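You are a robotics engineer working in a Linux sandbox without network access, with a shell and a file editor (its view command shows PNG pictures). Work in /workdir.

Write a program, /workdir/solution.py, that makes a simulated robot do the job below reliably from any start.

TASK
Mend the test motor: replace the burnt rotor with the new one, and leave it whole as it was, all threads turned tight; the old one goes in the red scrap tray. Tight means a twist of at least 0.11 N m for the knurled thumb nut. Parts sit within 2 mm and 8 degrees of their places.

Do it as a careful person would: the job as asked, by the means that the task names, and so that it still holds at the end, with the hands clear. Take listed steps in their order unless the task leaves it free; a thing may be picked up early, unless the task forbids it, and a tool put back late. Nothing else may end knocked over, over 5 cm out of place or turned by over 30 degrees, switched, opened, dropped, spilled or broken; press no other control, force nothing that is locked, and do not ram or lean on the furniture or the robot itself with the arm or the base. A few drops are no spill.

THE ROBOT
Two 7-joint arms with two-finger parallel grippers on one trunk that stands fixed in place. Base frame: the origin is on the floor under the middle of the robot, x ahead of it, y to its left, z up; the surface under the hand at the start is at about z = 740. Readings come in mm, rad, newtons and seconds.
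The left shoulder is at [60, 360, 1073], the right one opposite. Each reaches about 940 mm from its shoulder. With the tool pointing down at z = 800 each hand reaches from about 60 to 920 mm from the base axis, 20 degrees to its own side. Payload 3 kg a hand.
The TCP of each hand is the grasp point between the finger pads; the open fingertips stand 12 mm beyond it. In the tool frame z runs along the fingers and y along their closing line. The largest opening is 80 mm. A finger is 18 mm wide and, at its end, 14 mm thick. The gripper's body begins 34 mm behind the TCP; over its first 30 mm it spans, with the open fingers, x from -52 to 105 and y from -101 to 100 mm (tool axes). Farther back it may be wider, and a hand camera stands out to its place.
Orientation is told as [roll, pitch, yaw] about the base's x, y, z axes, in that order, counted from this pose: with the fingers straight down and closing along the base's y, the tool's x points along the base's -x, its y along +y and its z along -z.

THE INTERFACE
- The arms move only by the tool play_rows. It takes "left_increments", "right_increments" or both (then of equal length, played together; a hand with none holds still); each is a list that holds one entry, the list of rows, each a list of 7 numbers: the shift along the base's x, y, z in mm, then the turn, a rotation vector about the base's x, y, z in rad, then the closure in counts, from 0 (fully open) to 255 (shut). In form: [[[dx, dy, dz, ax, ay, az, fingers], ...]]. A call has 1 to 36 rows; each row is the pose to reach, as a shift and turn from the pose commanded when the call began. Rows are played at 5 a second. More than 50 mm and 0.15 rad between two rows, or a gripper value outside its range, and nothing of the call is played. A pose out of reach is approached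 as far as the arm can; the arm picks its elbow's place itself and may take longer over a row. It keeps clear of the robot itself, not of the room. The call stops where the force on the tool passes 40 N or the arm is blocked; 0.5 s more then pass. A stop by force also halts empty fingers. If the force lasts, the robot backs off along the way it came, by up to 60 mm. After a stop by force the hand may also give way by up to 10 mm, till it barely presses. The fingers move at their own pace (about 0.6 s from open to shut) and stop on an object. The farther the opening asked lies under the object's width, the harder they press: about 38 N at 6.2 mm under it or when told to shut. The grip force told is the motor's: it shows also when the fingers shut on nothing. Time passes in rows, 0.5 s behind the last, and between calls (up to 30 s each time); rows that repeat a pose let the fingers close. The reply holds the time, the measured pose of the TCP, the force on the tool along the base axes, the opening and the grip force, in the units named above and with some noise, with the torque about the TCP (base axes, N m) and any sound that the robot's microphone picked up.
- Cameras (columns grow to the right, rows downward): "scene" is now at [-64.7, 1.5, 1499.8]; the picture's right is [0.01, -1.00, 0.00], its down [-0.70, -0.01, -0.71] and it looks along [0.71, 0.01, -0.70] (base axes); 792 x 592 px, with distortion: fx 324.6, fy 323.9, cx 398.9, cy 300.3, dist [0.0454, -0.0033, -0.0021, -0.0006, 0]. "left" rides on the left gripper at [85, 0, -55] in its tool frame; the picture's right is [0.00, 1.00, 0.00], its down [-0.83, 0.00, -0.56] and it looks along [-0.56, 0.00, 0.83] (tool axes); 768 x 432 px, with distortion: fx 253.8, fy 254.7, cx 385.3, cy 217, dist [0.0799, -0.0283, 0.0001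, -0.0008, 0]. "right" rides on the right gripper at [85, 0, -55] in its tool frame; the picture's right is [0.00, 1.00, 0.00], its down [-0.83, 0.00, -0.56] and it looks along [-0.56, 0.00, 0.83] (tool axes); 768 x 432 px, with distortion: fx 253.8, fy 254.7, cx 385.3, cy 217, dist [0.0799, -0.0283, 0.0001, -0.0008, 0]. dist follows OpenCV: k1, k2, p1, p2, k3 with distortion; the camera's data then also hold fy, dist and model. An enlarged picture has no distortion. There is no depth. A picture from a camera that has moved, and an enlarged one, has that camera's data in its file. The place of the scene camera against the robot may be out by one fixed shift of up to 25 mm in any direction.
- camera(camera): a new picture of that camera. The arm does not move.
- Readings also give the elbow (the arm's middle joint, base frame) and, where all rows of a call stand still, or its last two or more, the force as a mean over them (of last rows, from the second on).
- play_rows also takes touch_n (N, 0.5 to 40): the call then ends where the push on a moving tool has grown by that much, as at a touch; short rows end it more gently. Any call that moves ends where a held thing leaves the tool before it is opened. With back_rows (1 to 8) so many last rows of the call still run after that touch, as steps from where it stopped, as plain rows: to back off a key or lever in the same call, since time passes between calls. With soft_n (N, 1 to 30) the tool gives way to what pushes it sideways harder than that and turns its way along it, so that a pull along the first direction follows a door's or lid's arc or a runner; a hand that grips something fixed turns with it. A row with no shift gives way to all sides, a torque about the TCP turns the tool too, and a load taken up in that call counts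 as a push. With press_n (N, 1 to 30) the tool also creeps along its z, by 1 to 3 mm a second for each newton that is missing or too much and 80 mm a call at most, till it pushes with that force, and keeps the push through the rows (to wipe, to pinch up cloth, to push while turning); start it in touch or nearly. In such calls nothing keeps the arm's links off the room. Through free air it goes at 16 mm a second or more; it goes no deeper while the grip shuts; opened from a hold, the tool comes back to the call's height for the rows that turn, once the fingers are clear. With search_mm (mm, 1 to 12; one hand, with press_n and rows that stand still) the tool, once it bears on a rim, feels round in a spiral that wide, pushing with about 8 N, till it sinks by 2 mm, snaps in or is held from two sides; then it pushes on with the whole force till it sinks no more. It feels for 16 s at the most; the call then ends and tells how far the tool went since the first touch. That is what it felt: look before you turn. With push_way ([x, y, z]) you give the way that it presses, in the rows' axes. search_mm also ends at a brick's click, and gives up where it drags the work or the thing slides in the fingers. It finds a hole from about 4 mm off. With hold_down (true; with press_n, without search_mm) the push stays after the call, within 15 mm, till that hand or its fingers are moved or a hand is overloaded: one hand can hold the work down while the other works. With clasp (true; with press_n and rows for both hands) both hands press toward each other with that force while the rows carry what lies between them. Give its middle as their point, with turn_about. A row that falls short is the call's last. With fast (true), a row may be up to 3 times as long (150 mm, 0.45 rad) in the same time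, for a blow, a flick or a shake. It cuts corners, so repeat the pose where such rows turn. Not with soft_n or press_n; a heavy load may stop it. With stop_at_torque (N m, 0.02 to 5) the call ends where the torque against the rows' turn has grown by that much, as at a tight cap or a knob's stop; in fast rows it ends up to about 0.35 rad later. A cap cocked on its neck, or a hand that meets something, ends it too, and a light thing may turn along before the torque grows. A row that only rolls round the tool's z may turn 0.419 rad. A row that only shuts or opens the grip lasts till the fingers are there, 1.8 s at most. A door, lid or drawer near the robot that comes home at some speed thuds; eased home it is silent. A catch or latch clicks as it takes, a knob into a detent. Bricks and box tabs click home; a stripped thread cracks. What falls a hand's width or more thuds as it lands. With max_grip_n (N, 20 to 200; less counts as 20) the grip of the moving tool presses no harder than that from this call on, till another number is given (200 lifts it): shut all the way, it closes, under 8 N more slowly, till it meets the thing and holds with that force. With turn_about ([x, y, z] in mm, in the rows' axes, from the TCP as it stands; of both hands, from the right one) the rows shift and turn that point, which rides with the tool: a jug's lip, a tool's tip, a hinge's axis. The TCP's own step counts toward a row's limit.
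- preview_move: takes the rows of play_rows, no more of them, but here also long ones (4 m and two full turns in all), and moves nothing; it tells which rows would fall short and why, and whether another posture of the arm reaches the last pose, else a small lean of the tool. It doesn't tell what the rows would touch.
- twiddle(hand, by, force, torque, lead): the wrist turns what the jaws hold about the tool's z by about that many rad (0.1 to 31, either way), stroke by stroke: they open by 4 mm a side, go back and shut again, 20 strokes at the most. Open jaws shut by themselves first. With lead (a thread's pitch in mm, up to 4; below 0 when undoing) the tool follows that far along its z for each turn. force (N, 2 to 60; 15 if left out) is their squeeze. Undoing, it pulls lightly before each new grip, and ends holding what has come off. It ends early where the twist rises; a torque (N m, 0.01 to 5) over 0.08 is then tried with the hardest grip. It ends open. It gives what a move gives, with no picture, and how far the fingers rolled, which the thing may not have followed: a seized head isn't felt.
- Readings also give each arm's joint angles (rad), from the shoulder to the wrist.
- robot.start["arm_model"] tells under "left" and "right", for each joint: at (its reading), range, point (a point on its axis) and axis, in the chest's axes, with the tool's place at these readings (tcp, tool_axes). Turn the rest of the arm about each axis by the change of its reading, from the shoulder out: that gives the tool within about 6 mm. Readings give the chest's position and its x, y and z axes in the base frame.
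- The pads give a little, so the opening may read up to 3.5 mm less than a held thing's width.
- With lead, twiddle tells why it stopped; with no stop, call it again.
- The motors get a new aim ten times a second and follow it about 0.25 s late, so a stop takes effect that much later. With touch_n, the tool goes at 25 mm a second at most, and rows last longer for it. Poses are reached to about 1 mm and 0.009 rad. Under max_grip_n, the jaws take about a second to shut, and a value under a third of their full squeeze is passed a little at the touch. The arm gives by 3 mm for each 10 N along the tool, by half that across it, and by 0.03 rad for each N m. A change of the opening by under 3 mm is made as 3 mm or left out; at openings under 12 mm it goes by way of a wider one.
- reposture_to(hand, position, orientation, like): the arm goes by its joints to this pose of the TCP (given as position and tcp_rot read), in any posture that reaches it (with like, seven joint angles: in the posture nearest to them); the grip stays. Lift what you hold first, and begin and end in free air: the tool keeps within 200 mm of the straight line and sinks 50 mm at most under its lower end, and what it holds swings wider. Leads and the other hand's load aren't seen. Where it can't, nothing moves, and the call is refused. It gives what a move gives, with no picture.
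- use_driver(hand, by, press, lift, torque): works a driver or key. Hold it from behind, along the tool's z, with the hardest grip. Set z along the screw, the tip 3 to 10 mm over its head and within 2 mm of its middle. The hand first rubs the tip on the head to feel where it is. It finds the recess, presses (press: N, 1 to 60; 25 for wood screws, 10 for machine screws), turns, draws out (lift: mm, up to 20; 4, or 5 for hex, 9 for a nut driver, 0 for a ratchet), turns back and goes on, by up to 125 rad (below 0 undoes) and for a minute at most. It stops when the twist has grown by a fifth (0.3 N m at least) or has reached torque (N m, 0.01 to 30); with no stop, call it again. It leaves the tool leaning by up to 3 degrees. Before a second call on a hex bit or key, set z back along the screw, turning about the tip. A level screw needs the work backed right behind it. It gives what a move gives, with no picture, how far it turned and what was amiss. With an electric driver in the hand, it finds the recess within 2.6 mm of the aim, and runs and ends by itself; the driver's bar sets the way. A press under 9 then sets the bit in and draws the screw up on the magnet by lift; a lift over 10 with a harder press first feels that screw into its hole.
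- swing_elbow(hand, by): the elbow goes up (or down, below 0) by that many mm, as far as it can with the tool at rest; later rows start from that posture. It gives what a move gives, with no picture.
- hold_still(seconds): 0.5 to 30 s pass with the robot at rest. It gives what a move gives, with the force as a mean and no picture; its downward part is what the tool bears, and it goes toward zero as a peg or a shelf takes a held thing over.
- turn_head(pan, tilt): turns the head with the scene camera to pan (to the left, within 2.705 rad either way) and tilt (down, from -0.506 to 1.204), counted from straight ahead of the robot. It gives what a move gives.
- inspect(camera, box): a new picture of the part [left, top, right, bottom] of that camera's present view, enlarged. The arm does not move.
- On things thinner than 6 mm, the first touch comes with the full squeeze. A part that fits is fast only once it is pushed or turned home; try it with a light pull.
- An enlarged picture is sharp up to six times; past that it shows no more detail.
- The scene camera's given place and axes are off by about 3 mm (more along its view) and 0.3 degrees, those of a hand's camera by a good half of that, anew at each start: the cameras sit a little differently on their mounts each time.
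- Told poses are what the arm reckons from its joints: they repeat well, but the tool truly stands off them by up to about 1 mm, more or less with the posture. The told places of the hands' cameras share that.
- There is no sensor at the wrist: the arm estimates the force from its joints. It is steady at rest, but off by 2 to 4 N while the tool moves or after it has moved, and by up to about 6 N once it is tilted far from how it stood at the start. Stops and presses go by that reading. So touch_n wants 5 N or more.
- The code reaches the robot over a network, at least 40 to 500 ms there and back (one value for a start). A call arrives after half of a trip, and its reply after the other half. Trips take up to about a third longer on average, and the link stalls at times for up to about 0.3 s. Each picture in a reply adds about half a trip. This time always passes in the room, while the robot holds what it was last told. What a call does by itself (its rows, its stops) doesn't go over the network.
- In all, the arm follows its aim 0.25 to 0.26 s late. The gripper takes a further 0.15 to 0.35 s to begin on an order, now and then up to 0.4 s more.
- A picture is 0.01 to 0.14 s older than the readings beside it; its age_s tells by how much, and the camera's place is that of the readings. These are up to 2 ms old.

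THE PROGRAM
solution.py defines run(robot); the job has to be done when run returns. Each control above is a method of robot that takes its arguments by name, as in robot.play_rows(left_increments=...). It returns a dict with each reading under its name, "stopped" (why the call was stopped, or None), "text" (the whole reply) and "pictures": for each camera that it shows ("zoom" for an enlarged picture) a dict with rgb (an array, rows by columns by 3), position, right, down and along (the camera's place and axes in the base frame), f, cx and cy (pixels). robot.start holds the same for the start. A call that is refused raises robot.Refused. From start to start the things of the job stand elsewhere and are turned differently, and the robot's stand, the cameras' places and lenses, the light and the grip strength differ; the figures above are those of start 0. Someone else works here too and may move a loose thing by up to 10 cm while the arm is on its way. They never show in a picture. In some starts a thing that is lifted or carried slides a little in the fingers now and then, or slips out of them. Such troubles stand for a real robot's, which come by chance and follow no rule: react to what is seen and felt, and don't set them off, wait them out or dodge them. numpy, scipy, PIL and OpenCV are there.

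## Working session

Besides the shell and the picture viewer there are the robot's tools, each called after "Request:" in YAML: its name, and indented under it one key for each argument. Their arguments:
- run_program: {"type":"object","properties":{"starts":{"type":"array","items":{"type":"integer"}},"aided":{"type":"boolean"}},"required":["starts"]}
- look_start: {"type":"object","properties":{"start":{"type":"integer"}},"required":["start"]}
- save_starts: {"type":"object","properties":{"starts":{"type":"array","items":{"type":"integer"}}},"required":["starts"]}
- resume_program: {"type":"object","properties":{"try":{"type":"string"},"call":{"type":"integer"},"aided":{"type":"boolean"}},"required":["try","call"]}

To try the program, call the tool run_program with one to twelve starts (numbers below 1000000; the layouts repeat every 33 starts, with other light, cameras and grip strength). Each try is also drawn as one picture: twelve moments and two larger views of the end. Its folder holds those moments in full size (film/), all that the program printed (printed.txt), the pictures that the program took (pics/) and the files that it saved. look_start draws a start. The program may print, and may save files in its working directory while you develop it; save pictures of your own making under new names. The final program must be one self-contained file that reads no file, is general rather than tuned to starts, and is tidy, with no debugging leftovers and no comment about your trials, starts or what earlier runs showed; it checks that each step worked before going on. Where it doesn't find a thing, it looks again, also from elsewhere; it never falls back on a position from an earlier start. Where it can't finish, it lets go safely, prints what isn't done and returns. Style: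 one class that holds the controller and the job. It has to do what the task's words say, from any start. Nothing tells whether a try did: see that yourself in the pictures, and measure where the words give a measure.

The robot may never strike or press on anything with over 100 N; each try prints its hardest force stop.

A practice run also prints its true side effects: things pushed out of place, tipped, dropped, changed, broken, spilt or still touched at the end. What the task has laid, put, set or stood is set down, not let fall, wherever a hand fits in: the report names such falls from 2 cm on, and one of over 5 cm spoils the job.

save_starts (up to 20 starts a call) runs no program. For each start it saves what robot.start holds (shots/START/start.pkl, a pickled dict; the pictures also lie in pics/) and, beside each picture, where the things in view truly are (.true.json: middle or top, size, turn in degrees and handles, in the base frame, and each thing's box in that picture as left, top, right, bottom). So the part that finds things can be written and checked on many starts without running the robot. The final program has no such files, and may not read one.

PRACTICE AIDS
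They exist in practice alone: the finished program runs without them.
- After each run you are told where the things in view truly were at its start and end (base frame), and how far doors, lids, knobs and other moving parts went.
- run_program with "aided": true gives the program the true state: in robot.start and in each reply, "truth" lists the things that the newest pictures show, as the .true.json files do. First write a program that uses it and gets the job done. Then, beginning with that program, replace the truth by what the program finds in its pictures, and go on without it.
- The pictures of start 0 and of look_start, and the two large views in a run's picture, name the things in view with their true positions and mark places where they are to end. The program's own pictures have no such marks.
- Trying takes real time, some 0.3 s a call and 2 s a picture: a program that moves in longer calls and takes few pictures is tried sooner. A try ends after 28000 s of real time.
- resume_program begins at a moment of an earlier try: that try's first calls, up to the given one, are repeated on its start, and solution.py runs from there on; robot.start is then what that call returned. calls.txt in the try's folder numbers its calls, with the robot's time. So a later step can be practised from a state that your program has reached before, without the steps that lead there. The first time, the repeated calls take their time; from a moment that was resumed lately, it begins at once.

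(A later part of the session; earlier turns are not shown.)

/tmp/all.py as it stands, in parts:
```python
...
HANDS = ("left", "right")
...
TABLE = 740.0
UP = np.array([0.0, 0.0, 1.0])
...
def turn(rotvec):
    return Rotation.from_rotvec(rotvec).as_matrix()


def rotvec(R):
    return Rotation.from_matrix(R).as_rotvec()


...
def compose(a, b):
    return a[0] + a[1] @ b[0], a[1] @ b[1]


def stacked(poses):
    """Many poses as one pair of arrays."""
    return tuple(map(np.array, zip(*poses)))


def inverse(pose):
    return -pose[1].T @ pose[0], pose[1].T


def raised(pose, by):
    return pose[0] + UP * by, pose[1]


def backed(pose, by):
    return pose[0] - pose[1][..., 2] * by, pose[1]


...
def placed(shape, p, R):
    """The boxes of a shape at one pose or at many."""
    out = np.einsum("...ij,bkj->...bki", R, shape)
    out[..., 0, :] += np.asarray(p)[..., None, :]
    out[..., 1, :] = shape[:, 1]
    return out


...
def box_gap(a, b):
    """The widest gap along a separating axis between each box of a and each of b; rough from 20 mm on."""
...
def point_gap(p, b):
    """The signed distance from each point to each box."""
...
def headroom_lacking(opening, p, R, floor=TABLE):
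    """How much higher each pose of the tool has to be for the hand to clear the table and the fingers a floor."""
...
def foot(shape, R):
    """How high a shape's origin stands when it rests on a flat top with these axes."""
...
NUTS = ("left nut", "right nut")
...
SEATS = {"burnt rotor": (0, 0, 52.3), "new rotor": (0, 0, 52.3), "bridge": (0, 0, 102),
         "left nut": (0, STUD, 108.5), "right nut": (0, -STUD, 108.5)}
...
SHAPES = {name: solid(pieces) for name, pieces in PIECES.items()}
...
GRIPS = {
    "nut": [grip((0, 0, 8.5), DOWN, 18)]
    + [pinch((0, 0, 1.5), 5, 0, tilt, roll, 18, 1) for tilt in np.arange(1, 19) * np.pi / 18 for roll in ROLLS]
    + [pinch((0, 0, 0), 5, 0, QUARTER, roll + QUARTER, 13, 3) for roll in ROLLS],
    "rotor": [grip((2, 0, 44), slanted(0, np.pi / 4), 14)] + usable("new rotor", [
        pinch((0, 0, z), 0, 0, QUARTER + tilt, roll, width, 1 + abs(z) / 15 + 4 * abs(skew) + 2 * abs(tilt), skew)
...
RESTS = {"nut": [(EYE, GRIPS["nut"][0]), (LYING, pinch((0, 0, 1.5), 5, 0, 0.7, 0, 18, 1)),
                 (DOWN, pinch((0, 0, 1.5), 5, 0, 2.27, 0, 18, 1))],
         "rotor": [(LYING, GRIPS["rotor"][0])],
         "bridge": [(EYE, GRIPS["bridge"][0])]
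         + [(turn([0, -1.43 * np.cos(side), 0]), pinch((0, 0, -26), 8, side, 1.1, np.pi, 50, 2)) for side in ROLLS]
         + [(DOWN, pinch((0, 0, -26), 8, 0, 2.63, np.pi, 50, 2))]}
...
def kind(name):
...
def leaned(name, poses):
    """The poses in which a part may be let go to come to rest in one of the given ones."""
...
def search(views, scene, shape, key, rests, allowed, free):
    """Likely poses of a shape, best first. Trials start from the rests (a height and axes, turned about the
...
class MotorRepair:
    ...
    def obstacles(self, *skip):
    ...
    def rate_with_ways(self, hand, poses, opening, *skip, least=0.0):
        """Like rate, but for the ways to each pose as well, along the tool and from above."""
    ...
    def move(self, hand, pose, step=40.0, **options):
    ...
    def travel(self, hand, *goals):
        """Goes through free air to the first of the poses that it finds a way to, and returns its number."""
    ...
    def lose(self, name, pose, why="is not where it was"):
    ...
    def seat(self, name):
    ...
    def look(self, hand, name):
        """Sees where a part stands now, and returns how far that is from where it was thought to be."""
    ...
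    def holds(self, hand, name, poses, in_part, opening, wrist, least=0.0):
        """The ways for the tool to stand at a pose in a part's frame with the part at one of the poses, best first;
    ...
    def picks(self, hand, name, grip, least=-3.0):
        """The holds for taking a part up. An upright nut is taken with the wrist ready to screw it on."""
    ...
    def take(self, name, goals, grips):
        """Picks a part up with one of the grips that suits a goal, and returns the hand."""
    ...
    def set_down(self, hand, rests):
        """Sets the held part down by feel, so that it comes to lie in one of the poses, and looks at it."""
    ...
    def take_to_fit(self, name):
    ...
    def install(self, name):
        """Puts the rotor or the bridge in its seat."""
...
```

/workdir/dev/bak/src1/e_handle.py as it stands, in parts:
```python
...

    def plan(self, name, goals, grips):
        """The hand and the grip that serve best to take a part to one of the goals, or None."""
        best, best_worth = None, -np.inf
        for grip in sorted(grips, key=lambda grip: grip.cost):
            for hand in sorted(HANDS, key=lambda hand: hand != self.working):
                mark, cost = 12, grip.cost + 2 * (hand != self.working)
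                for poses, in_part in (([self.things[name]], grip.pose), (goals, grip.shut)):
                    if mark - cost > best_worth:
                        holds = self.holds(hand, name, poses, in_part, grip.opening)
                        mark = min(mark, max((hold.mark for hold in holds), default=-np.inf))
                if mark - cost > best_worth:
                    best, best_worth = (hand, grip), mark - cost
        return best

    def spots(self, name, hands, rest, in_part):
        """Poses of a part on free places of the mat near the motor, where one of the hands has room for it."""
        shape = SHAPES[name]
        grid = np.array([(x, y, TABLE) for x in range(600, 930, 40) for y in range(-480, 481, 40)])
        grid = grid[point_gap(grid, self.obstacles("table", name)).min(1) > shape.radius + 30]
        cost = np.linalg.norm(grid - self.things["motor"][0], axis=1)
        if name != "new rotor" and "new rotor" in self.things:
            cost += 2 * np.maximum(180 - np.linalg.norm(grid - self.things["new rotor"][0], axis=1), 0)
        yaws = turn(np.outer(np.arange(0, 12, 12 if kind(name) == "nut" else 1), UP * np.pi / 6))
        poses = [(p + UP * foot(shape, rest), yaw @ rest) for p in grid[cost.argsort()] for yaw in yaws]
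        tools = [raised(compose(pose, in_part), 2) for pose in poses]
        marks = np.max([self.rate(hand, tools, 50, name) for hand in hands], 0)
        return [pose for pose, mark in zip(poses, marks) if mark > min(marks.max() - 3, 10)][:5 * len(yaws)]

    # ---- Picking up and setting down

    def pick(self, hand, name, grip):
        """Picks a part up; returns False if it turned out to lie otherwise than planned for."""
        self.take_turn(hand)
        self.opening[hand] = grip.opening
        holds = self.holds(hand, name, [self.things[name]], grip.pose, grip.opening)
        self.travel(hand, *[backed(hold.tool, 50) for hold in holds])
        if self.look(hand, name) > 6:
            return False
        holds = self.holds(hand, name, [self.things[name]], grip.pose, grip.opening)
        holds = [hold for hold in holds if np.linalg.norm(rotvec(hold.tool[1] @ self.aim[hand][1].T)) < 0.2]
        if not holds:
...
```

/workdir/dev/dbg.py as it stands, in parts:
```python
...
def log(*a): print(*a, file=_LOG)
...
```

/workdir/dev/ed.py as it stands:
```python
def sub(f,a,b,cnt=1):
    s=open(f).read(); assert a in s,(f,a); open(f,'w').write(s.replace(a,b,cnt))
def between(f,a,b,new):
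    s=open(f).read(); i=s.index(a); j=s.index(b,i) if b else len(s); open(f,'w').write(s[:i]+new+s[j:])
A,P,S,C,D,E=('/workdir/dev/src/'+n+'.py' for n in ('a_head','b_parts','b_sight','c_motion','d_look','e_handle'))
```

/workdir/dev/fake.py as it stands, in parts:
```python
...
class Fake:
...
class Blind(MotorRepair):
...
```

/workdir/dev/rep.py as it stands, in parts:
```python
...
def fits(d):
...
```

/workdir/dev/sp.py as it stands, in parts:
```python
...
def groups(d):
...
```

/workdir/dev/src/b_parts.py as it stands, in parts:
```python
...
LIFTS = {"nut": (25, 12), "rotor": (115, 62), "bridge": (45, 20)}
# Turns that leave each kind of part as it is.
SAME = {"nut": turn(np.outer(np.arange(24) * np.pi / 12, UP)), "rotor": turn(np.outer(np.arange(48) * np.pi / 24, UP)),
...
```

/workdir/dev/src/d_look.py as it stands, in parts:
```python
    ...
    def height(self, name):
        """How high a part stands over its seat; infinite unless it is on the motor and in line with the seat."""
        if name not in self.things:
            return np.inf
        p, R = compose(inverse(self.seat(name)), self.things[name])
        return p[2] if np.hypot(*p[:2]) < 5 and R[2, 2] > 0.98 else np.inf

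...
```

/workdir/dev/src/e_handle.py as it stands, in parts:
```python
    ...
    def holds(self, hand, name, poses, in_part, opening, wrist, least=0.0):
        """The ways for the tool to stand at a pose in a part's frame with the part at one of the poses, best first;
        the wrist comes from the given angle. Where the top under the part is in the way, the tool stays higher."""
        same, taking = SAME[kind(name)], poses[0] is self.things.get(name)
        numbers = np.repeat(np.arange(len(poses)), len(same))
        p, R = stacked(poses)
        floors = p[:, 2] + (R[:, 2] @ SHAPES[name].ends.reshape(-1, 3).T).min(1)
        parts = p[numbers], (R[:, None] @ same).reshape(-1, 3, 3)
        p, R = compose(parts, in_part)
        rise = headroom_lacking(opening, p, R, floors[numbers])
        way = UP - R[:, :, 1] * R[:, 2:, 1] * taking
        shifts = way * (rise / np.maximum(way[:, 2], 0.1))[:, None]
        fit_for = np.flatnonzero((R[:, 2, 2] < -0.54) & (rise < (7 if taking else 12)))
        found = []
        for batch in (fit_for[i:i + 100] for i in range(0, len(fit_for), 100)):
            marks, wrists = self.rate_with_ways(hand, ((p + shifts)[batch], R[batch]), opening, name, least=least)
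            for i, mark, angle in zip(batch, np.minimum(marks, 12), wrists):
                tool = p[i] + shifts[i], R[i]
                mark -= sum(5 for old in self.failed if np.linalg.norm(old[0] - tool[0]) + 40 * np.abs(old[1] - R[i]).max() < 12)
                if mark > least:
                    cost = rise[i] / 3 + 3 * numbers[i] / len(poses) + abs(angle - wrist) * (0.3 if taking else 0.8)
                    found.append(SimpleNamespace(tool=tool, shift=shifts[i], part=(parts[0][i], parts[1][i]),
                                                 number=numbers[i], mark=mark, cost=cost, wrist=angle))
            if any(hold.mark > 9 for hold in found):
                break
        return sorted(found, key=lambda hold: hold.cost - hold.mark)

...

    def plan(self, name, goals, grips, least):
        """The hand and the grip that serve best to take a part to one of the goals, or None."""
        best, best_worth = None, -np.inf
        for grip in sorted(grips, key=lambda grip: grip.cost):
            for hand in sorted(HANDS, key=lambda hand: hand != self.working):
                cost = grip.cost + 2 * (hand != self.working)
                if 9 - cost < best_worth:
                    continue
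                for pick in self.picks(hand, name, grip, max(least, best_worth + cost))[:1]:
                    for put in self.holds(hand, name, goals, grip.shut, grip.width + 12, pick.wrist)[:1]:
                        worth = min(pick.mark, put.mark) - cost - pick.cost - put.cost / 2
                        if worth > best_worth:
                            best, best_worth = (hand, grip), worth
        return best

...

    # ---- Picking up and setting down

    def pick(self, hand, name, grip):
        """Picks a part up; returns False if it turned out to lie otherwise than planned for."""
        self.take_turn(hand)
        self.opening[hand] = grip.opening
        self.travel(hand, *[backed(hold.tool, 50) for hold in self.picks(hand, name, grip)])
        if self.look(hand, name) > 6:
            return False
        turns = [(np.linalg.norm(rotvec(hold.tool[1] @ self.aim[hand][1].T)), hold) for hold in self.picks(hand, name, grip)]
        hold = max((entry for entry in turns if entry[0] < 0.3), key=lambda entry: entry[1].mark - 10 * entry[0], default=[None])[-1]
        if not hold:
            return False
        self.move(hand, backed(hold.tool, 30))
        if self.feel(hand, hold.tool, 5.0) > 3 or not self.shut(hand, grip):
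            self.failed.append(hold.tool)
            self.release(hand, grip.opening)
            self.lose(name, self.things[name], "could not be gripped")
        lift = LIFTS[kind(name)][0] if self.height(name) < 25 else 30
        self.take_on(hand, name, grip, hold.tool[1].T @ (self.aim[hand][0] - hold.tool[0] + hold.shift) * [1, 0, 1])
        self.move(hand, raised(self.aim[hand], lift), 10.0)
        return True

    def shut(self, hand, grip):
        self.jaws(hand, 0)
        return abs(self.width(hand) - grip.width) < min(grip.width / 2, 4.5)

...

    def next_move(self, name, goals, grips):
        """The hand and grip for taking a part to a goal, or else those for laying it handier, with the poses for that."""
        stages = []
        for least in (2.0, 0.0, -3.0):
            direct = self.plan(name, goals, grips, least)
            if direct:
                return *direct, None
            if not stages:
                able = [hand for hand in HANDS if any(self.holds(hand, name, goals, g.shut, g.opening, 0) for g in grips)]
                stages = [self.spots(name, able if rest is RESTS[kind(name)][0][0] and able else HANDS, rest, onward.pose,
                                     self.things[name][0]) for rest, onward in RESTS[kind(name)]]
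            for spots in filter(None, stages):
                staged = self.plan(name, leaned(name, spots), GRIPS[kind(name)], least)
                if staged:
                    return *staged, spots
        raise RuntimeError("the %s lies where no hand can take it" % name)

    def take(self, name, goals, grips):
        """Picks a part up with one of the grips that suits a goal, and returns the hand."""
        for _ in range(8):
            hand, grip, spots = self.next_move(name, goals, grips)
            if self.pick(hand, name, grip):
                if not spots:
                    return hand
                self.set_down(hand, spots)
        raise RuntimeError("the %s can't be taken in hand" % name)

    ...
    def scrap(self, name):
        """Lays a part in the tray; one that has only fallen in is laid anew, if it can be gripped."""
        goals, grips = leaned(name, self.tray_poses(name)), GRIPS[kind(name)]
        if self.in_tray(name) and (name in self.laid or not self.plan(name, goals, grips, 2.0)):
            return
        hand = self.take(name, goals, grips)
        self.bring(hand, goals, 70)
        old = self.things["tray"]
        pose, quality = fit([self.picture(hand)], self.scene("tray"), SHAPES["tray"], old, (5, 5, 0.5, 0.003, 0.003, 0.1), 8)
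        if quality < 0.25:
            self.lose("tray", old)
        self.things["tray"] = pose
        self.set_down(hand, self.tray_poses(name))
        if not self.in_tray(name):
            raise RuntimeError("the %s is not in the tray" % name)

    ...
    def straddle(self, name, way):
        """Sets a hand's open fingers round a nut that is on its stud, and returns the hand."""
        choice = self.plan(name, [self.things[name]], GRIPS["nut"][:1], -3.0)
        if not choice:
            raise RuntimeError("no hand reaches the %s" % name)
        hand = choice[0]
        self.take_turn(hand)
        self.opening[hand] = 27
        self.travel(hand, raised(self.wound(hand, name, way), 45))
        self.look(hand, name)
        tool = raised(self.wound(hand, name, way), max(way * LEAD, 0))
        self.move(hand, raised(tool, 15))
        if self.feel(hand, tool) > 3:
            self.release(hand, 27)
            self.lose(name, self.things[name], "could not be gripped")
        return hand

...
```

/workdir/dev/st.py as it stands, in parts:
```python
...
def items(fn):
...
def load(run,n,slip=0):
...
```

```bash
cd /workdir/dev; cat > /tmp/p4.py <<'EOF'
exec(open('ed.py').read())
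sub(P,'''# Turns that leave''','''# How much higher than meant each kind of part may be gripped.
RISES = {"nut": 7, "rotor": 9, "bridge": 7}
# Turns that leave''')
sub(E,"(rise < (7 if taking else 12)))","(rise < (RISES[kind(name)] if taking else 12)))")
sub(E,'''                    cost = rise[i] / 3 + 3 * numbers[i] / len(poses) + abs(angle - wrist) * (0.3 if taking else 0.8)
''','''                    cost = (rise[i] ** 2 / 20 + 3 * max(2 - mark, 0) + 3 * numbers[i] / len(poses)
                            + abs(angle - wrist) * (0.3 if taking else 0.8))
''')
between(E,'    def plan(','    # ---- Picking up','''    def plan(self, name, goals, grips):
        """The hand and the grip that serve best to take a part to one of the goals, and the mark of that pick."""
        best = SimpleNamespace(hand=None, grip=None, mark=-np.inf, worth=-np.inf)
        for grip in sorted(grips, key=lambda grip: grip.cost):
            for hand in sorted(HANDS, key=lambda hand: hand != self.working):
                cost = grip.cost + 2 * (hand != self.working)
                if 9 - cost < best.worth:
                    continue
                for pick in self.picks(hand, name, grip, max(best.worth + cost, -3))[:1]:
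                    for put in self.holds(hand, name, goals, grip.shut, grip.width + 12, pick.wrist)[:1]:
                        worth = min(pick.mark, put.mark) - cost - pick.cost - put.cost / 2
                        if worth > best.worth:
                            best = SimpleNamespace(hand=hand, grip=grip, mark=pick.mark, worth=worth)
        return best

    def spots(self, name, hands, rest, in_part, start, choose=np.max):
        """Poses of a part on free places of the mat, near its start and the motor, where one of the hands has room
        for it, or (choosing the least mark) each of them."""
        shape = SHAPES[name]
        grid = np.array([(x, y, TABLE) for x in range(600, 930, 30) for y in range(-480, 481, 30)])
        grid = grid[(point_gap(grid, self.obstacles("table", name)).min(1) > shape.radius + 30)
                    & (np.linalg.norm(grid - start, axis=1) > 40)]
        cost = np.linalg.norm(grid - start, axis=1) + np.linalg.norm(grid - self.things["motor"][0], axis=1) / 2
        if name != "new rotor" and "new rotor" in self.things:
            cost += 2 * np.maximum(180 - np.linalg.norm(grid - self.things["new rotor"][0], axis=1), 0)
        grid, found = grid[cost.argsort()] + UP * foot(shape, rest), []
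        yaws = turn(np.outer(np.arange(12) * np.pi / 6, UP)) @ rest
        for i in range(0, len(grid), 8):
            poses = [(p, R) for p in grid[i:i + 8] for R in yaws]
            tools = compose(stacked(poses), in_part)
            tools = raised(tools, headroom_lacking(50, *tools)[:, None])
            marks = choose([self.rate_with_ways(hand, tools, 50, name, least=3)[0] for hand in hands], 0)
            found += [(mark, pose) for mark, pose in zip(marks, poses) if mark > 3]
            if sum(mark > 9 for mark, _ in found) >= 24:
                break
        enough = min(max((mark for mark, _ in found), default=0) - 2, 9)
        return [pose for mark, pose in found if mark > enough][:36]

    def stages(self, name, goals, grips):
        """Sets of poses from which a part can be taken on towards a goal, the handiest first: those for a hand
        that reaches the goal, then those for handing it over, and so on for each way in which the part can lie."""
        able = [hand for hand in HANDS if any(self.holds(hand, name, goals, g.shut, g.opening, 0) for g in grips)]
        others = [hand for hand in HANDS if hand not in able]
        teams = [(able, np.max), (HANDS, np.min), (others, np.max)] if able and others else [(HANDS, np.max)]
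        for rest, onward in RESTS[kind(name)]:
            for hands, choose in teams:
                spots = self.spots(name, hands, rest, onward.pose, self.things[name][0], choose)
                if spots:
                    yield spots

    def next_move(self, name, goals, grips):
        """The plan for taking a part to a goal, or else one for laying it handier, with the poses for that."""
        moves = [(self.plan(name, goals, grips), None)]
        if moves[-1][0].mark <= 2:
            for spots in self.stages(name, goals, grips):
                moves.append((self.plan(name, leaned(name, spots), GRIPS[kind(name)]), spots))
                if moves[-1][0].mark > 2:
                    break
        plan, spots = max(moves, key=lambda move: min(np.ceil(move[0].mark / 2), 2))
        if not plan.hand:
            self.lose(name, self.things[name], "lies where no hand can take it")
        return plan, spots

''')
between(E,'''    def next_move(self, name, goals, grips):
        """The hand and grip''','    def take(self','')
sub(E,'''            hand, grip, spots = self.next_move(name, goals, grips)
            if self.pick(hand, name, grip):
                if not spots:
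                    return hand
                self.set_down(hand, spots)
''','''            plan, spots = self.next_move(name, goals, grips)
            if self.pick(plan.hand, name, plan.grip):
                if not spots:
                    return plan.hand
                self.set_down(plan.hand, spots)
''')
sub(E,"not self.plan(name, goals, grips, 2.0))","self.plan(name, goals, grips).mark <= 2)")
sub(E,'''        choice = self.plan(name, [self.things[name]], GRIPS["nut"][:1], -3.0)
        if not choice:
            raise RuntimeError("no hand reaches the %s" % name)
        hand = choice[0]
''','''        hand = self.plan(name, [self.things[name]], GRIPS["nut"][:1]).hand
        if not hand:
            raise RuntimeError("no hand reaches the %s" % name)
''')
between(E,'''        self.travel(hand, *[backed(hold.tool, 50) for hold in self.picks''','''        self.move(hand, backed(hold.tool, 30))''','''        tools = [hold.tool for hold in self.picks(hand, name, grip)]
        try:
            self.travel(hand, *[backed(tool, 50) for tool in tools])
        except RuntimeError:
            self.failed += tools[:6]
            raise
        if self.look(hand, name) > 6:
            return False
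        hold = self.nearest_hold(hand, self.picks(hand, name, grip))
        if not hold:
            return False
''')
sub(E,'''    def shut(self''','''    def nearest_hold(self, hand, holds):
        """The best of those holds for which the tool hardly has to turn."""
        turns = [np.linalg.norm(rotvec(hold.tool[1] @ self.aim[hand][1].T)) for hold in holds]
        near = [(hold.cost - hold.mark + 10 * angle, hold) for angle, hold in zip(turns, holds) if angle < 0.3]
        return min(near, key=lambda entry: entry[0])[1] if near else None

    def shut(self''')
sub(D,"return p[2] if np.hypot(*p[:2]) < 5 and R[2, 2] > 0.98 else np.inf","return p[2] if np.hypot(*p[:2]) < (9 if name in NUTS else 5) and R[2, 2] > 0.98 else np.inf")
EOF
python /tmp/p4.py; cat > /tmp/t.py <<'EOF'
exec(open('/workdir/dev/st.py').read())
n=max(r['n'] for r in items('/workdir/runs/027_start22/fits.pkl'))
j=load('027_start22',n); j.install('new rotor'); print(F.worst)
j=load('027_start24',223); j.take_to_fit('left nut'); print(F.worst)
j=load('027_start24',214); j.take_to_fit('left nut'); print(F.worst)
EOF
OMP_NUM_THREADS=1 python /tmp/t.py
```

```text
  pick right new rotor cost 5.4 [649.2   9.7 754.6] [ 0.1  1.  -0. ] mark [7.6] t 286 4
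  set right new rotor [ 690.4 -240.3  753.7] t 305 4
  pick right new rotor cost 0.0 [ 690.4 -240.3  753.7] [ 0.5 -0.9  0. ] mark [11.1] t 305 4
(0.4, 'motor', 324.8)
  pick right left nut cost 1 [ 629.6 -149.7  749.2] [ 0.9 -0.5  0. ] mark [6.6] t 631 9
  set right left nut [660.3 -30.2 746.2] t 646 9
  pick left left nut cost 0.0 [660.3 -30.2 746.2] [0. 0. 1.] mark [7.9] t 646 9
(4.3, 'holder', 634.7)
  pick left left nut cost 1 [779.4 181.8 746.6] [-0. -0. -1.] mark [10.8] t 533 21
  set left left nut [750.4 449.8 746.2] t 554 21
  pick left left nut cost 1 [750.4 449.8 746.2] [-0. -0. -1.] mark [11.5] t 554 31
  set left left nut [ 630.2 -149.7  748.7] t 579 31
  pick right left nut cost 1 [ 630.2 -149.7  748.7] [-0.5 -0.9  0. ] mark [6.2] t 579 36
  set right left nut [659.8 -29.7 746.3] t 610 36
  pick left left nut cost 0.0 [659.8 -29.7 746.3] [0. 0. 1.] mark [7.8] t 610 36
(1.2, 'left nut', 576.3)
```

```bash
cd /workdir/dev; export OMP_NUM_THREADS=1; (timeout 560 python fake.py -s 0.2 -r 1 $(seq 0 15) > /tmp/o1.txt 2>&1 &) ; timeout 560 python fake.py -s 0.2 -r 1 $(seq 16 32) > /tmp/o2.txt 2>&1; cat /tmp/o1.txt /tmp/o2.txt | grep -v '^==\|mended\|slipped' | cut -c1-110
```

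```text
    0 OK sim 650 cpu 18 pics 49 slips 1 worst (0.7, 'left nut', 397.6)
    1 OK sim 606 cpu 9 pics 39 slips 0 worst (0.6, 'motor', 294.5)
   !! touch right holder -1.4 [ 757.5 -126.7  761.4] holding new rotor
    2 OK sim 580 cpu 11 pics 41 slips 2 worst (-1.4, 'holder', 242.5)
   !! touch right bridge -2.6 [ 710.  -305.9  755.6] holding None
   !! touch left tray -1.9 [740.  367.5 756.4] holding None
    3 OK sim 816 cpu 59 pics 70 slips 4 worst (-1.9, 'tray', 627.0)
    4 OK sim 576 cpu 10 pics 39 slips 0 worst (0.7, 'right nut', 106.6)
Trouble: the right nut can't be taken in hand
Trouble: the right nut can't be taken in hand
Trouble: the right nut can't be taken in hand
Trouble: the right nut can't be taken in hand
Trouble: the right nut can't be taken in hand
Not done: tighten the right nut
    5 FAILED sim 1037 cpu 274 pics 165 slips 2 worst (-0.7, 'bridge', 535.0)
   !! touch left tray -1.9 [852.2 100.8 755.7] holding None
   !! touch left tray -1.8 [852.2 100.8 755.7] holding burnt rotor
   !! touch left tray -3.1 [769.6 253.  828.6] holding burnt rotor
    16 OK sim 634 cpu 29 pics 43 slips 1 worst (-3.1, 'tray', 263.2)
   !! touch right bridge -3.1 [ 779.6 -432.   756.2] holding None
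Trouble: the bridge lies where no hand can take it
Trouble: the bridge lies where no hand can take it
Trouble: the bridge lies where no hand can take it
Trouble: the bridge lies where no hand can take it
Trouble: the bridge lies where no hand can take it
Not done: put on the bridge, tighten the left nut, tighten the right nut
    17 FAILED sim 398 cpu 21 pics 48 slips 2 worst (-3.1, 'bridge', 321.9)
    18 OK sim 602 cpu 9 pics 39 slips 0 worst (0.3, 'motor', 295.1)
   !! touch left burnt rotor -2.1 [743.3 136.2 760.3] holding None
Trouble: the new rotor lies where no hand can take it
Not done: put in the new rotor, put on the bridge, tighten the left nut, tighten the right nut
    19 FAILED sim 548 cpu 43 pics 61 slips 8 worst (-2.1, 'burnt rotor', 298.7)
Trouble: the burnt rotor lies where no hand can take it
Trouble: the burnt rotor lies where no hand can take it
Trouble: the burnt rotor lies where no hand can take it
Trouble: the burnt rotor lies where no hand can take it
Trouble: the burnt rotor lies where no hand can take it
Not done: scrap the burnt rotor, put in the new rotor, put on the bridge, tighten the left nut, tighten the ri
    20 FAILED sim 292 cpu 43 pics 30 slips 1 worst (1.0, 'left nut', 18.4)
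    21 OK sim 579 cpu 12 pics 40 slips 1 worst (0.8, 'left nut', 400.5)
   !! cannot follow left [620.1 307.  761.1]
Trouble: the burnt rotor could not be gripped
   !! cannot follow left [621.5 307.  758.5]
Trouble: the burnt rotor could not be gripped
   !! cannot follow left [613.4 315.9 789.1]
Trouble: the left arm was stopped: out of reach
   !! touch left tray -2.6 [620.3 307.8 760.5] holding None
   !! touch left tray -2.7 [620.3 307.8 760.5] holding burnt rotor
Trouble: the bridge lies where no hand can take it
Trouble: the bridge lies where no hand can take it
Trouble: the bridge lies where no hand can take it
Trouble: the bridge lies where no hand can take it
Trouble: the bridge lies where no hand can take it
Not done: put on the bridge, tighten the left nut, tighten the right nut
    22 FAILED sim 526 cpu 131 pics 66 slips 3 worst (-2.7, 'tray', 330.3)
    23 OK sim 625 cpu 10 pics 46 slips 1 worst (0.5, 'right nut', 575.1)
    24 OK sim 684 cpu 37 pics 55 slips 4 worst (-0.3, 'leaflet', 255.0)
    25 OK sim 588 cpu 11 pics 40 slips 1 worst (0.7, 'left nut', 449.0)
    26 OK sim 649 cpu 17 pics 50 slips 2 worst (0.6, 'motor', 299.2)
    27 OK sim 732 cpu 21 pics 61 slips 4 worst (1.0, 'right nut', 682.3)
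   !! touch right bridge -2.9 [ 665.2 -469.9  755.7] holding None
Trouble: the left nut lies where no hand can take it
Trouble: the left nut lies where no hand can take it
Trouble: the left nut lies where no hand can take it
Trouble: the left nut lies where no hand can take it
Trouble: the left nut lies where no hand can take it
Not done: tighten the left nut, tighten the right nut
    28 FAILED sim 454 cpu 35 pics 55 slips 5 worst (-2.9, 'bridge', 348.0)
    29 OK sim 596 cpu 11 pics 44 slips 2 worst (0.3, 'motor', 296.3)
   !! touch right holder -3.2 [ 689.6 -127.6  756.5] holding new rotor
   !! touch right bridge -2.9 [ 834.  -309.8  755.7] holding None
    30 OK sim 708 cpu 23 pics 60 slips 3 worst (-2.9, 'bridge', 411.2)
Trouble: the left nut lies where no hand can take it
Trouble: the left nut lies where no hand can take it
   !! touch left base -2.1 [694. 105. 756.] holding None
   !! touch left motor -3.3 [694. 105. 756.] holding None
   !! touch left base -1.6 [694. 105. 756.] holding left nut
   !! touch left motor -3.3 [694. 105. 756.] holding left nut
    31 OK sim 745 cpu 43 pics 64 slips 3 worst (-3.3, 'motor', 400.0)
   !! touch left tray -1.3 [818.1 113.7 784.2] holding None
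   !! touch left tray -1.4 [818.1 113.7 754.2] holding None
   !! touch left tray -10.7 [818.1 113.7 754.2] holding new rotor
   !! touch left tray -10.3 [818.1 113.7 784.2] holding new rotor
   !! touch left tray -1.4 [679.6 393.8 784.1] holding new rotor
    32 OK sim 606 cpu 12 pics 39 slips 0 worst (-1.4, 'tray', 262.0)
```

```bash
cd /workdir/dev; cat > slips.py <<'EOF'
import glob,re,sys
for d in sorted(sum((glob.glob('/workdir/runs/%s_*'%a) for a in sys.argv[1:]),[])):
    L=open(d+'/log.txt').read().split('\n')
    for i,l in enumerate(L):
        if l.startswith('!! TROUBLE') and ('slipped' in l or 'not where' in l):
            name=re.match(r'!! TROUBLE the (.*?) (has|is) ',l)[1]
            calls=[x for x in L[:i] if re.match(r'  #\d+ \d',x)]
            m=re.match(r'  #\d+ (\S+) (\S+) (\w) (\S+) (\[.*?\])',calls[-1]); m0=re.search(r'(\[.*?\])',calls[-2])
            nxt=next((k for k in range(i+1,len(L)) if L[k].startswith('==')),len(L))
            sp=[x for x in L[i:nxt] if 'spot '+name in x]
            best=max(sp,key=lambda x:float(x.split(' q ')[1][:4])) if sp else ''
            b=re.search(r'q (\S+) at (\[.*?\]).*?(tilt \S+|$)',best)
            print(d[-11:],'SLIP' if 'slipped' in l else 'lost',name,m[1],m[2],re.sub(r'\.\d','',m0[1]+m[5]),'->',b and re.sub(r' +',' ',' '.join(b.groups())))
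EOF
python slips.py 016 019 026 027 | grep -v start18 | cut -c1-170
```

```text
/016_start0 lost left nut 50.6 travel<straddle [720, -88, 905][719, -89, 901] -> 0.53 [ 589.2 -105. 760.6] tilt 103
/016_start0 lost right nut 111.9 travel<straddle [711, -153, 902][719, -155, 902] -> 0.67 [ 708. -131.5 818.2] tilt 103
/016_start0 lost right nut 211.5 travel<pick [776, -190, 854][754, -103, 906] -> 0.61 [ 713.3 -163.6 764.7] tilt 103
/016_start0 lost right nut 339.9 travel<pick [718, -185, 885][713, -208, 802] -> 0.59 [588.1 -96.7 748.8] tilt 103
/016_start0 lost bridge 393.6 travel<pick [609, -74, 860][720, -122, 891] -> 0.59 [ 494.6 -334.4 755.6] tilt 103
/016_start0 lost burnt rotor 757.7 travel<pick [582, -332, 854][720, -159, 871] -> 0.37 [ 651.6 -108.1 754.1] tilt 103
/016_start1 SLIP new rotor 307.2 travel<bring [689, -224, 788][690, -309, 788] -> 0.69 [ 692.4 -263.2 755.4] tilt 90
/016_start1 SLIP new rotor 345.9 travel<bring [670, -300, 786][679, -274, 801] -> 0.71 [ 678.7 -255.2 754.1] tilt 90
/016_start1 lost left nut 559.3 release<screw_on [769, 13, 855][770, 13, 905] -> 0.87 [779.8 -2.5 747.7] tilt 104
/016_start2 SLIP bridge 210.8 travel<bring [719, -20, 886][749, -299, 801] -> 0.87 [ 748.3 -301.2 771.8] tilt 0
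/016_start2 lost burnt rotor 253.7 release<set_down [691, 188, 785][684, 168, 830] -> 0.60 [714.6 221.8 758.7] tilt 90
/016_start2 SLIP new rotor 311.4 pick<pick [619, -413, 756][619, -413, 785] -> 0.78 [ 652.7 -394.2 752.2] tilt 90
/016_start2 lost right nut 535.6 travel<pick [719, 13, 906][660, -150, 806] -> 0.74 [ 703. -230.3 746.6] tilt 0
/016_start3 lost left nut 508.7 release<screw_on [720, 63, 853][721, 62, 903] -> 0.65 [849.8 70.5 759.9] tilt 99
/016_start4 lost left nut 381.7 travel<pick [717, -18, 887][810, -149, 806] -> 0.79 [ 868.8 -167.7 746.5] tilt 0
/016_start4 lost left nut 558.3 release<screw_on [719, 12, 854][718, 12, 904] -> 0.54 [713.8 31.3 818. ] tilt 103
/016_start4 lost left nut 705.7 travel<pick [694, 32, 872][691, 35, 876] -> 0.72 [720.2 -55.2 764.7] tilt 103
/016_start6 lost right nut 539.3 release<screw_on [769, -1, 858][769, -1, 908] -> 0.52 [644. -4.3 757.1] tilt 104
/019_start0 lost burnt rotor 238.0 release<set_down [691, 88, 784][684, 68, 830] -> 0.68 [717.4 120.6 757.8] tilt 90
/019_start4 lost burnt rotor 269.4 release<set_down [690, 189, 785][683, 169, 831] -> 0.56 [718.9 220.1 759.8] tilt 90
/019_start6 SLIP new rotor 327.5 pick<pick [811, -342, 756][811, -342, 786] -> 0.72 [ 813. -305.7 753.7] tilt 90
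026_start11 SLIP bridge 266.1 travel<bring [719, -68, 886][806, -320, 885] -> 0.91 [ 796.4 -289.5 771.2] tilt 0
026_start13 lost right nut 542.1 travel<pick [720, -36, 910][811, -239, 806] -> 0.82 [ 780.7 -320.6 749.3] tilt 0
026_start14 lost burnt rotor 264.5 release<set_down [720, 291, 773][715, 315, 817] -> 0.62 [715.9 15.8 762.7] tilt 90
026_start16 SLIP bridge 232.1 travel<bring [769, -20, 887][840, -300, 803] -> 0.83 [ 840.7 -299.7 772.1] tilt 0
026_start16 SLIP new rotor 319.3 pick<pick [679, 393, 756][678, 393, 786] -> 0.76 [657.6 358.2 754.7] tilt 90
026_start17 SLIP bridge 231.2 travel<bring [719, -121, 885][766, -257, 885] -> 0.63 [ 669.4 -228.4 752.9] tilt 83
026_start17 SLIP bridge 361.0 pick<pick [644, -226, 757][643, -226, 786] -> 0.74 [ 660.3 -229.2 751.4] tilt 83
026_start17 lost bridge 430.4 release<set_down [684, -429, 755][665, -462, 788] -> 0.79 [ 714.4 -379.9 743.1] tilt 180
026_start17 lost bridge 566.1 release<set_down [752, -444, 779][752, -428, 826] -> 0.76 [ 752.3 -428.9 743.7] tilt 180
/026_start2 lost burnt rotor 264.5 release<set_down [691, 188, 786][684, 168, 831] -> 0.63 [713.3 229.9 757. ] tilt 90
/026_start2 SLIP new rotor 300.6 travel<bring [758, -125, 789][675, -277, 810] -> 0.75 [ 712.5 -224.8 754.1] tilt 90
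/026_start5 SLIP new rotor 283.8 pick<pick [614, 48, 759][614, 48, 789] -> 0.77 [606.1 60. 754.6] tilt 90
/026_start8 SLIP right nut 209.2 travel<bring [719, -1, 881][839, 300, 784] -> 0.80 [839.6 299. 747.2] tilt 0
/026_start9 lost burnt rotor 272.0 release<set_down [694, 138, 785][687, 118, 831] -> 0.66 [716.6 175.5 757.7] tilt 90
/026_start9 lost left nut 535.2 travel<pick [721, -76, 891][810, -151, 806] -> 0.82 [ 874.7 -210.3 746.6] tilt 0
/026_start9 lost right nut 781.0 travel<straddle [718, -103, 908][717, -104, 905] -> 0.53 [714.2 -88.2 818.8] tilt 105
027_start19 SLIP burnt rotor 261.6 pick<pick [719, 32, 837][718, 31, 902] -> 0.76 [715.7 31.1 746. ] tilt 1
027_start23 lost left nut 369.1 travel<pick [720, -17, 885][810, -148, 805] -> 0.69 [835.7 -89. 746.6] tilt 0
027_start24 SLIP left nut 115.2 travel<bring [720, 113, 882][808, 178, 880] -> 0.65 [780.3 182.4 746.5] tilt 180
027_start24 SLIP new rotor 310.6 pick<pick [622, -129, 755][623, -129, 785] -> 0.73 [ 619.9 -130.2 752.5] tilt 90
027_start24 lost bridge 387.0 travel<pick [716, 39, 874][810, -179, 821] -> 0.87 [ 723.4 -201.3 741.7] tilt 180
027_start24 lost bridge 476.2 release<set_down [672, -209, 755][653, -177, 788] -> 0.70 [ 680.5 -226.5 771.3] tilt 0
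027_start30 lost burnt rotor 281.7 release<set_down [693, 189, 785][688, 164, 829] -> 0.60 [722.5 216.3 757.2] tilt 90
027_start32 lost new rotor 325.1 travel<pick [765, 263, 817][815, 119, 807] -> 0.80 [908.1 134.3 754.2] tilt 90
/027_start5 SLIP right nut 211.2 travel<bring [719, 46, 882][660, 180, 820] -> 0.88 [657.7 179.1 746.7] tilt 0
/027_start9 lost burnt rotor 279.6 release<set_down [693, 138, 785][686, 119, 831] -> 0.66 [716.6 178.5 757.1] tilt 90
```

```bash
cd /workdir/dev; cat > dropmap.py <<'EOF'
exec(open('/workdir/dev/st.py').read()); V=False
name=_a[1]; N=int(_a[2]); rng=np.random.default_rng(5); bad=[]
for i in range(N):
    st=int(rng.integers(33)); F=Fake(st,0,0); j=Blind(F); j.things={k:v for k,v in F.W.items() if k not in SEATS}; j.missing={}
    if 'nut' in name: j.things.update({k:F.W[k] for k in('bridge',)})
    rests=[r for r,_ in RESTS[kind(name)]]; k=rng.integers(len(rests)); r=rests[k]; m=j.things['motor'][0]
    while True:
        R=turn(UP*rng.uniform(0,6.3))@r; q=np.append(m[:2]+rng.normal(0,70,2),740+foot(SHAPES[name],r))
        if 'nut' in name and (abs(q-m)[:2]<(44,57)).all(): q[2]+=8
        if box_gap(placed(SHAPES[name].boxes,q+UP*.3,R),j.obstacles('table')).min()>0: break
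    j.things[name]=(q,R); t=time.time()
    try: p,sp=j.next_move(name,[j.seat(name)],[g for g in GRIPS[kind(name)] if g.cost<1]); res='mark %.1f'%p.mark
    except RuntimeError: res='NONE'; bad.append((st,name,q,R))
    if res=='NONE' or p.mark<0: print(i,'layout',st,'rest',k,(q-m).round(),'axis',R[:,2 if k or 'rotor' in name else 1],'leaflet',(j.things['leaflet'][0]-m)[:2].round(),res,round(time.time()-t),flush=True)
print(name,'none',len(bad),'of',N); pickle.dump(bad,open('/tmp/bad_%s.pkl'%kind(name),'wb'))
EOF
export OMP_NUM_THREADS=1; (timeout 570 python dropmap.py bridge 40 > /tmp/o1.txt 2>&1;  timeout 300 python dropmap.py "left nut" 40 > /tmp/o3.txt 2>&1) & timeout 570 python dropmap.py "new rotor" 40 > /tmp/o2.txt 2>&1; wait; cat /tmp/o1.txt /tmp/o2.txt /tmp/o3.txt | sed 's/  */ /g'
```

```text
1 layout 14 rest 1 [-5. 95. 13.] axis [-0.2 -1. 0.1] leaflet [-137. -12.] mark -2.0 2
3 layout 12 rest 3 [108. 1. 3.] axis [ 0. 0. -1.] leaflet [-105. -104.] mark -0.4 3
5 layout 23 rest 3 [-127. -29. 3.] axis [ 0. 0. -1.] leaflet [-142. -10.] NONE 2
6 layout 24 rest 1 [-55. -18. 13.] axis [ 1. -0. 0.1] leaflet [-128. 81.] NONE 2
8 layout 12 rest 2 [64. 94. 13.] axis [-0.5 -0.9 0.1] leaflet [-105. -104.] NONE 2
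9 layout 16 rest 2 [151. -37. 13.] axis [0. 1. 0.1] leaflet [-148. 0.] NONE 2
11 layout 19 rest 2 [131. -1. 13.] axis [0.3 0.9 0.1] leaflet [-84. -90.] NONE 2
13 layout 15 rest 1 [ 0. 83. 13.] axis [-0.4 -0.9 0.1] leaflet [-121. 17.] mark -2.8 1
14 layout 0 rest 0 [124. 120. 32.] axis [0.6 0.8 0. ] leaflet [-150. -1.] NONE 4
15 layout 27 rest 3 [194. -13. 3.] axis [ 0. 0. -1.] leaflet [-130. -61.] NONE 4
16 layout 20 rest 3 [-81. 74. 3.] axis [ 0. 0. -1.] leaflet [-122. 88.] NONE 1
19 layout 1 rest 1 [-93. 121. 13.] axis [0.9 0.4 0.1] leaflet [-155. 1.] NONE 1
23 layout 8 rest 0 [-63. -60. 32.] axis [ 0.8 -0.5 0. ] leaflet [-154. -9.] NONE 2
26 layout 19 rest 0 [141. 73. 32.] axis [0. 1. 0.] leaflet [-84. -90.] NONE 4
27 layout 23 rest 3 [124. 37. 3.] axis [ 0. 0. -1.] leaflet [-142. -10.] NONE 4
28 layout 20 rest 1 [ 61. -93. 13.] axis [-0.8 0.6 0.1] leaflet [-122. 88.] mark -2.3 2
29 layout 5 rest 2 [92. 52. 13.] axis [-0.9 -0.5 0.1] leaflet [-148. 0.] NONE 3
30 layout 14 rest 2 [ -88. -117. 13.] axis [0.9 0.5 0.1] leaflet [-137. -12.] mark -2.0 1
31 layout 2 rest 1 [113. -26. 13.] axis [ 0.3 -0.9 0.1] leaflet [-146. -35.] NONE 1
32 layout 12 rest 0 [64. 65. 32.] axis [0.4 0.9 0. ] leaflet [-105. -104.] NONE 3
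34 layout 18 rest 0 [-83. -2. 32.] axis [-1. -0.2 0. ] leaflet [-126. 85.] mark -1.8 2
35 layout 31 rest 1 [58. 92. 13.] axis [-0.8 -0.6 0.1] leaflet [-147. 3.] NONE 2
37 layout 10 rest 0 [-74. 15. 32.] axis [-1. 0.3 0. ] leaflet [-149. 11.] mark -1.8 2
bridge none 16 of 40
13 layout 13 rest 0 [136. 77. 14.] axis [0.3 1. 0. ] leaflet [-116. 80.] NONE 5
15 layout 7 rest 0 [-167. -38. 14.] axis [-1. 0. 0.] leaflet [-107. -19.] NONE 1
18 layout 15 rest 0 [-13. 124. 14.] axis [-1. 0.1 0. ] leaflet [-121. 17.] NONE 1
20 layout 1 rest 0 [ 74. -18. 14.] axis [ 0.6 -0.8 0. ] leaflet [-155. 1.] NONE 2
26 layout 14 rest 0 [146. -15. 14.] axis [-0.9 0.4 0. ] leaflet [-137. -12.] NONE 4
36 layout 5 rest 0 [101. -24. 14.] axis [ 1. -0.3 0. ] leaflet [-148. 0.] NONE 6
new rotor none 6 of 40
3 layout 21 rest 2 [-41. 29. 15.] axis [ 0. 0. -1.] leaflet [-140. 4.] NONE 5
4 layout 4 rest 2 [-90. 1. 7.] axis [ 0. 0. -1.] leaflet [-148. 0.] NONE 5
6 layout 9 rest 2 [ 16. -78. 7.] axis [ 0. 0. -1.] leaflet [-119. 91.] mark -1.2 5
7 layout 19 rest 1 [-140. 19. 9.] axis [-0.3 0.9 0. ] leaflet [-84. -90.] NONE 4
11 layout 20 rest 2 [ 29. -74. 7.] axis [ 0. 0. -1.] leaflet [-122. 88.] mark -2.1 13
12 layout 21 rest 1 [-84. -23. 9.] axis [-1. 0.2 0. ] leaflet [-140. 4.] NONE 4
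14 layout 20 rest 2 [-129. -14. 7.] axis [ 0. 0. -1.] leaflet [-122. 88.] NONE 11
15 layout 27 rest 2 [-36. 11. 15.] axis [ 0. 0. -1.] leaflet [-130. -61.] NONE 5
16 layout 10 rest 1 [133. 34. 9.] axis [ 0.1 -1. 0. ] leaflet [-149. 11.] NONE 14
17 layout 23 rest 0 [-70. 3. 7.] axis [-0.8 -0.5 0. ] leaflet [-142. -10.] NONE 6
18 layout 6 rest 1 [ 29. 131. 9.] axis [ 1. -0.3 0. ] leaflet [-148. 0.] NONE 12
19 layout 7 rest 1 [-21. -74. 9.] axis [-0.3 1. 0. ] leaflet [-107. -19.] NONE 13
20 layout 31 rest 2 [44. 9. 15.] axis [ 0. 0. -1.] leaflet [-147. 3.] NONE 5
21 layout 25 rest 1 [-24. 56. 17.] axis [ 0.7 -0.7 0. ] leaflet [-111. -126.] NONE 5
24 layout 3 rest 1 [-55. -18. 9.] axis [ 1. -0. 0.] leaflet [-145. 21.] NONE 5
25 layout 32 rest 1 [-64. 15. 9.] axis [ 1. -0.1 0. ] leaflet [-114. -122.] NONE 5
29 layout 1 rest 2 [-38. -27. 15.] axis [ 0. 0. -1.] leaflet [-155. 1.] NONE 5
30 layout 32 rest 1 [151. -37. 9.] axis [-0. -1. 0.] leaflet [-114. -122.] NONE 5
31 layout 13 rest 2 [ 17. 131. 7.] axis [ 0. 0. -1.] leaflet [-116. 80.] NONE 5
33 layout 18 rest 2 [-41. 0. 15.] axis [ 0. 0. -1.] leaflet [-126. 85.] NONE 12
34 layout 18 rest 0 [-13. 124. 7.] axis [0.1 1. 0. ] leaflet [-126. 85.] mark -0.1 15
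36 layout 9 rest 1 [-152. 7. 9.] axis [-1. 0.3 0. ] leaflet [-119. 91.] NONE 5
37 layout 21 rest 1 [-81. 74. 9.] axis [ 0.7 -0.7 0. ] leaflet [-140. 4.] mark -2.2 6
left nut none 19 of 40
```

```bash
cd /workdir/dev; cat > badmap.py <<'EOF'
exec(open('/workdir/dev/st.py').read()); V=False
for kd in _a[1:]:
  for st,name,q,R in pickle.load(open('/tmp/bad_%s.pkl'%kd,'rb')):
    F=Fake(st,0,0); j=Blind(F); j.things={k:v for k,v in F.W.items() if k not in SEATS}; j.missing={}; m=j.things['motor'][0]
    if 'nut' in name: j.things.update({k:F.W[k] for k in('bridge',)})
    j.things[name]=(q,R)
    behind=compose(inverse(j.things['leaflet']),(q,R))[0][0]
    if behind<0: continue
    P=[(p.mark,h,g.cost) for g in GRIPS[kd] for h in HANDS for p in j.picks(h,name,g)[:1]]
    try: p,sp=j.next_move(name,[j.seat(name)],[g for g in GRIPS[kind(name)] if g.cost<1]); res='mark %.1f'%p.mark
    except RuntimeError: res='NONE'
    print(kd,st,q[:2].round(),(q-m).round(),'up',R[2].round(1),'axis',R[:,2].round(1),'from leaflet %.0f'%behind,'picks',len(P),'%.1f'%max(P)[0] if P else '',res,flush=True)
EOF
export OMP_NUM_THREADS=1; (python badmap.py bridge rotor > /tmp/o1.txt 2>&1) & python badmap.py nut > /tmp/o2.txt 2>&1; wait;  cat /tmp/o1.txt /tmp/o2.txt | sed 's/  */ /g'
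```

```text
bridge 23 [593. -49.] [-127. -29. 3.] up [ 0. 0. -1.] axis [ 0. 0. -1.] from leaflet 15 picks 0 NONE
bridge 24 [665. 62.] [-55. -18. 13.] up [1. 0. 0.1] axis [ 1. -0. 0.1] from leaflet 81 picks 0 NONE
bridge 12 [784. 24.] [64. 94. 13.] up [-1. 0. 0.1] axis [-0.5 -0.9 0.1] from leaflet 151 picks 0 NONE
bridge 16 [921. -57.] [151. -37. 13.] up [-1. 0. 0.1] axis [0. 1. 0.1] from leaflet 299 picks 0 NONE
bridge 19 [851. 29.] [131. -1. 13.] up [-1. 0. 0.1] axis [0.3 0.9 0.1] from leaflet 221 picks 0 NONE
bridge 0 [844. 0.] [124. 120. 32.] up [0. 0. 1.] axis [0. 0. 1.] from leaflet 276 picks 0 NONE
bridge 27 [914. -83.] [194. -13. 3.] up [ 0. 0. -1.] axis [ 0. 0. -1.] from leaflet 324 picks 0 NONE
bridge 20 [689. 4.] [-81. 74. 3.] up [ 0. 0. -1.] axis [ 0. 0. -1.] from leaflet 38 picks 0 NONE
bridge 1 [677. 101.] [-93. 121. 13.] up [1. 0. 0.1] axis [0.9 0.4 0.1] from leaflet 60 picks 0 NONE
bridge 8 [657. -30.] [-63. -60. 32.] up [0. 0. 1.] axis [0. 0. 1.] from leaflet 92 picks 0 NONE
bridge 19 [861. 103.] [141. 73. 32.] up [0. 0. 1.] axis [0. 0. 1.] from leaflet 236 picks 0 NONE
bridge 23 [844. 17.] [124. 37. 3.] up [ 0. 0. -1.] axis [ 0. 0. -1.] from leaflet 266 picks 0 NONE
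bridge 5 [812. 132.] [92. 52. 13.] up [-1. 0. 0.1] axis [-0.9 -0.5 0.1] from leaflet 240 picks 1 6.1 NONE
bridge 2 [833. -46.] [113. -26. 13.] up [1. 0. 0.1] axis [ 0.3 -0.9 0.1] from leaflet 259 picks 0 NONE
bridge 12 [784. -5.] [64. 65. 32.] up [0. 0. 1.] axis [0. 0. 1.] from leaflet 154 picks 0 NONE
bridge 31 [778. 122.] [58. 92. 13.] up [1. 0. 0.1] axis [-0.8 -0.6 0.1] from leaflet 207 picks 0 NONE
rotor 13 [856. 7.] [136. 77. 14.] up [1. 0. 0.] axis [0.3 1. 0. ] from leaflet 250 picks 1 2.6 NONE
rotor 15 [757. 154.] [-13. 124. 14.] up [1. 0. 0.] axis [-1. 0.1 0. ] from leaflet 113 picks 0 NONE
rotor 1 [844. -38.] [ 74. -18. 14.] up [1. 0. 0.] axis [ 0.6 -0.8 0. ] from leaflet 229 picks 0 NONE
rotor 14 [866. 15.] [146. -15. 14.] up [1. 0. 0.] axis [-0.9 0.4 0. ] from leaflet 283 picks 0 NONE
rotor 5 [821. 56.] [101. -24. 14.] up [1. 0. 0.] axis [ 1. -0.3 0. ] from leaflet 249 picks 15 5.3 NONE
nut 21 [679. -91.] [-41. 29. 15.] up [ 0. 0. -1.] axis [ 0. 0. -1.] from leaflet 99 picks 0 NONE
nut 4 [630. -19.] [-90. 1. 7.] up [ 0. 0. -1.] axis [ 0. 0. -1.] from leaflet 58 picks 0 NONE
nut 21 [ 636. -143.] [-84. -23. 9.] up [1. 0. 0.] axis [-1. 0.2 0. ] from leaflet 56 picks 0 NONE
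nut 27 [684. -59.] [-36. 11. 15.] up [ 0. 0. -1.] axis [ 0. 0. -1.] from leaflet 94 picks 0 NONE
nut 10 [903. 64.] [133. 34. 9.] up [1. 0. 0.] axis [ 0.1 -1. 0. ] from leaflet 283 picks 0 NONE
nut 23 [650. -17.] [-70. 3. 7.] up [0. 0. 1.] axis [0. 0. 1.] from leaflet 72 picks 0 NONE
nut 6 [799. 161.] [ 29. 131. 9.] up [1. 0. 0.] axis [ 1. -0.3 0. ] from leaflet 177 picks 0 NONE
nut 7 [699. 6.] [-21. -74. 9.] up [1. 0. 0.] axis [-0.3 1. 0. ] from leaflet 87 picks 0 NONE
nut 31 [764. 39.] [44. 9. 15.] up [ 0. 0. -1.] axis [ 0. 0. -1.] from leaflet 191 picks 0 NONE
nut 25 [696. 36.] [-24. 56. 17.] up [1. 0. 0.] axis [ 0.7 -0.7 0. ] from leaflet 81 picks 0 NONE
nut 3 [665. 12.] [-55. -18. 9.] up [1. 0. 0.] axis [ 1. -0. 0.] from leaflet 90 picks 0 NONE
nut 32 [706. -5.] [-64. 15. 9.] up [1. 0. 0.] axis [ 1. -0.1 0. ] from leaflet 38 picks 0 NONE
nut 1 [732. -47.] [-38. -27. 15.] up [ 0. 0. -1.] axis [ 0. 0. -1.] from leaflet 117 picks 0 NONE
nut 32 [921. -57.] [151. -37. 9.] up [1. 0. 0.] axis [-0. -1. 0.] from leaflet 257 picks 0 NONE
nut 13 [737. 61.] [ 17. 131. 7.] up [ 0. 0. -1.] axis [ 0. 0. -1.] from leaflet 125 picks 0 NONE
nut 18 [729. 30.] [-41. 0. 15.] up [ 0. 0. -1.] axis [ 0. 0. -1.] from leaflet 96 picks 0 NONE
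```

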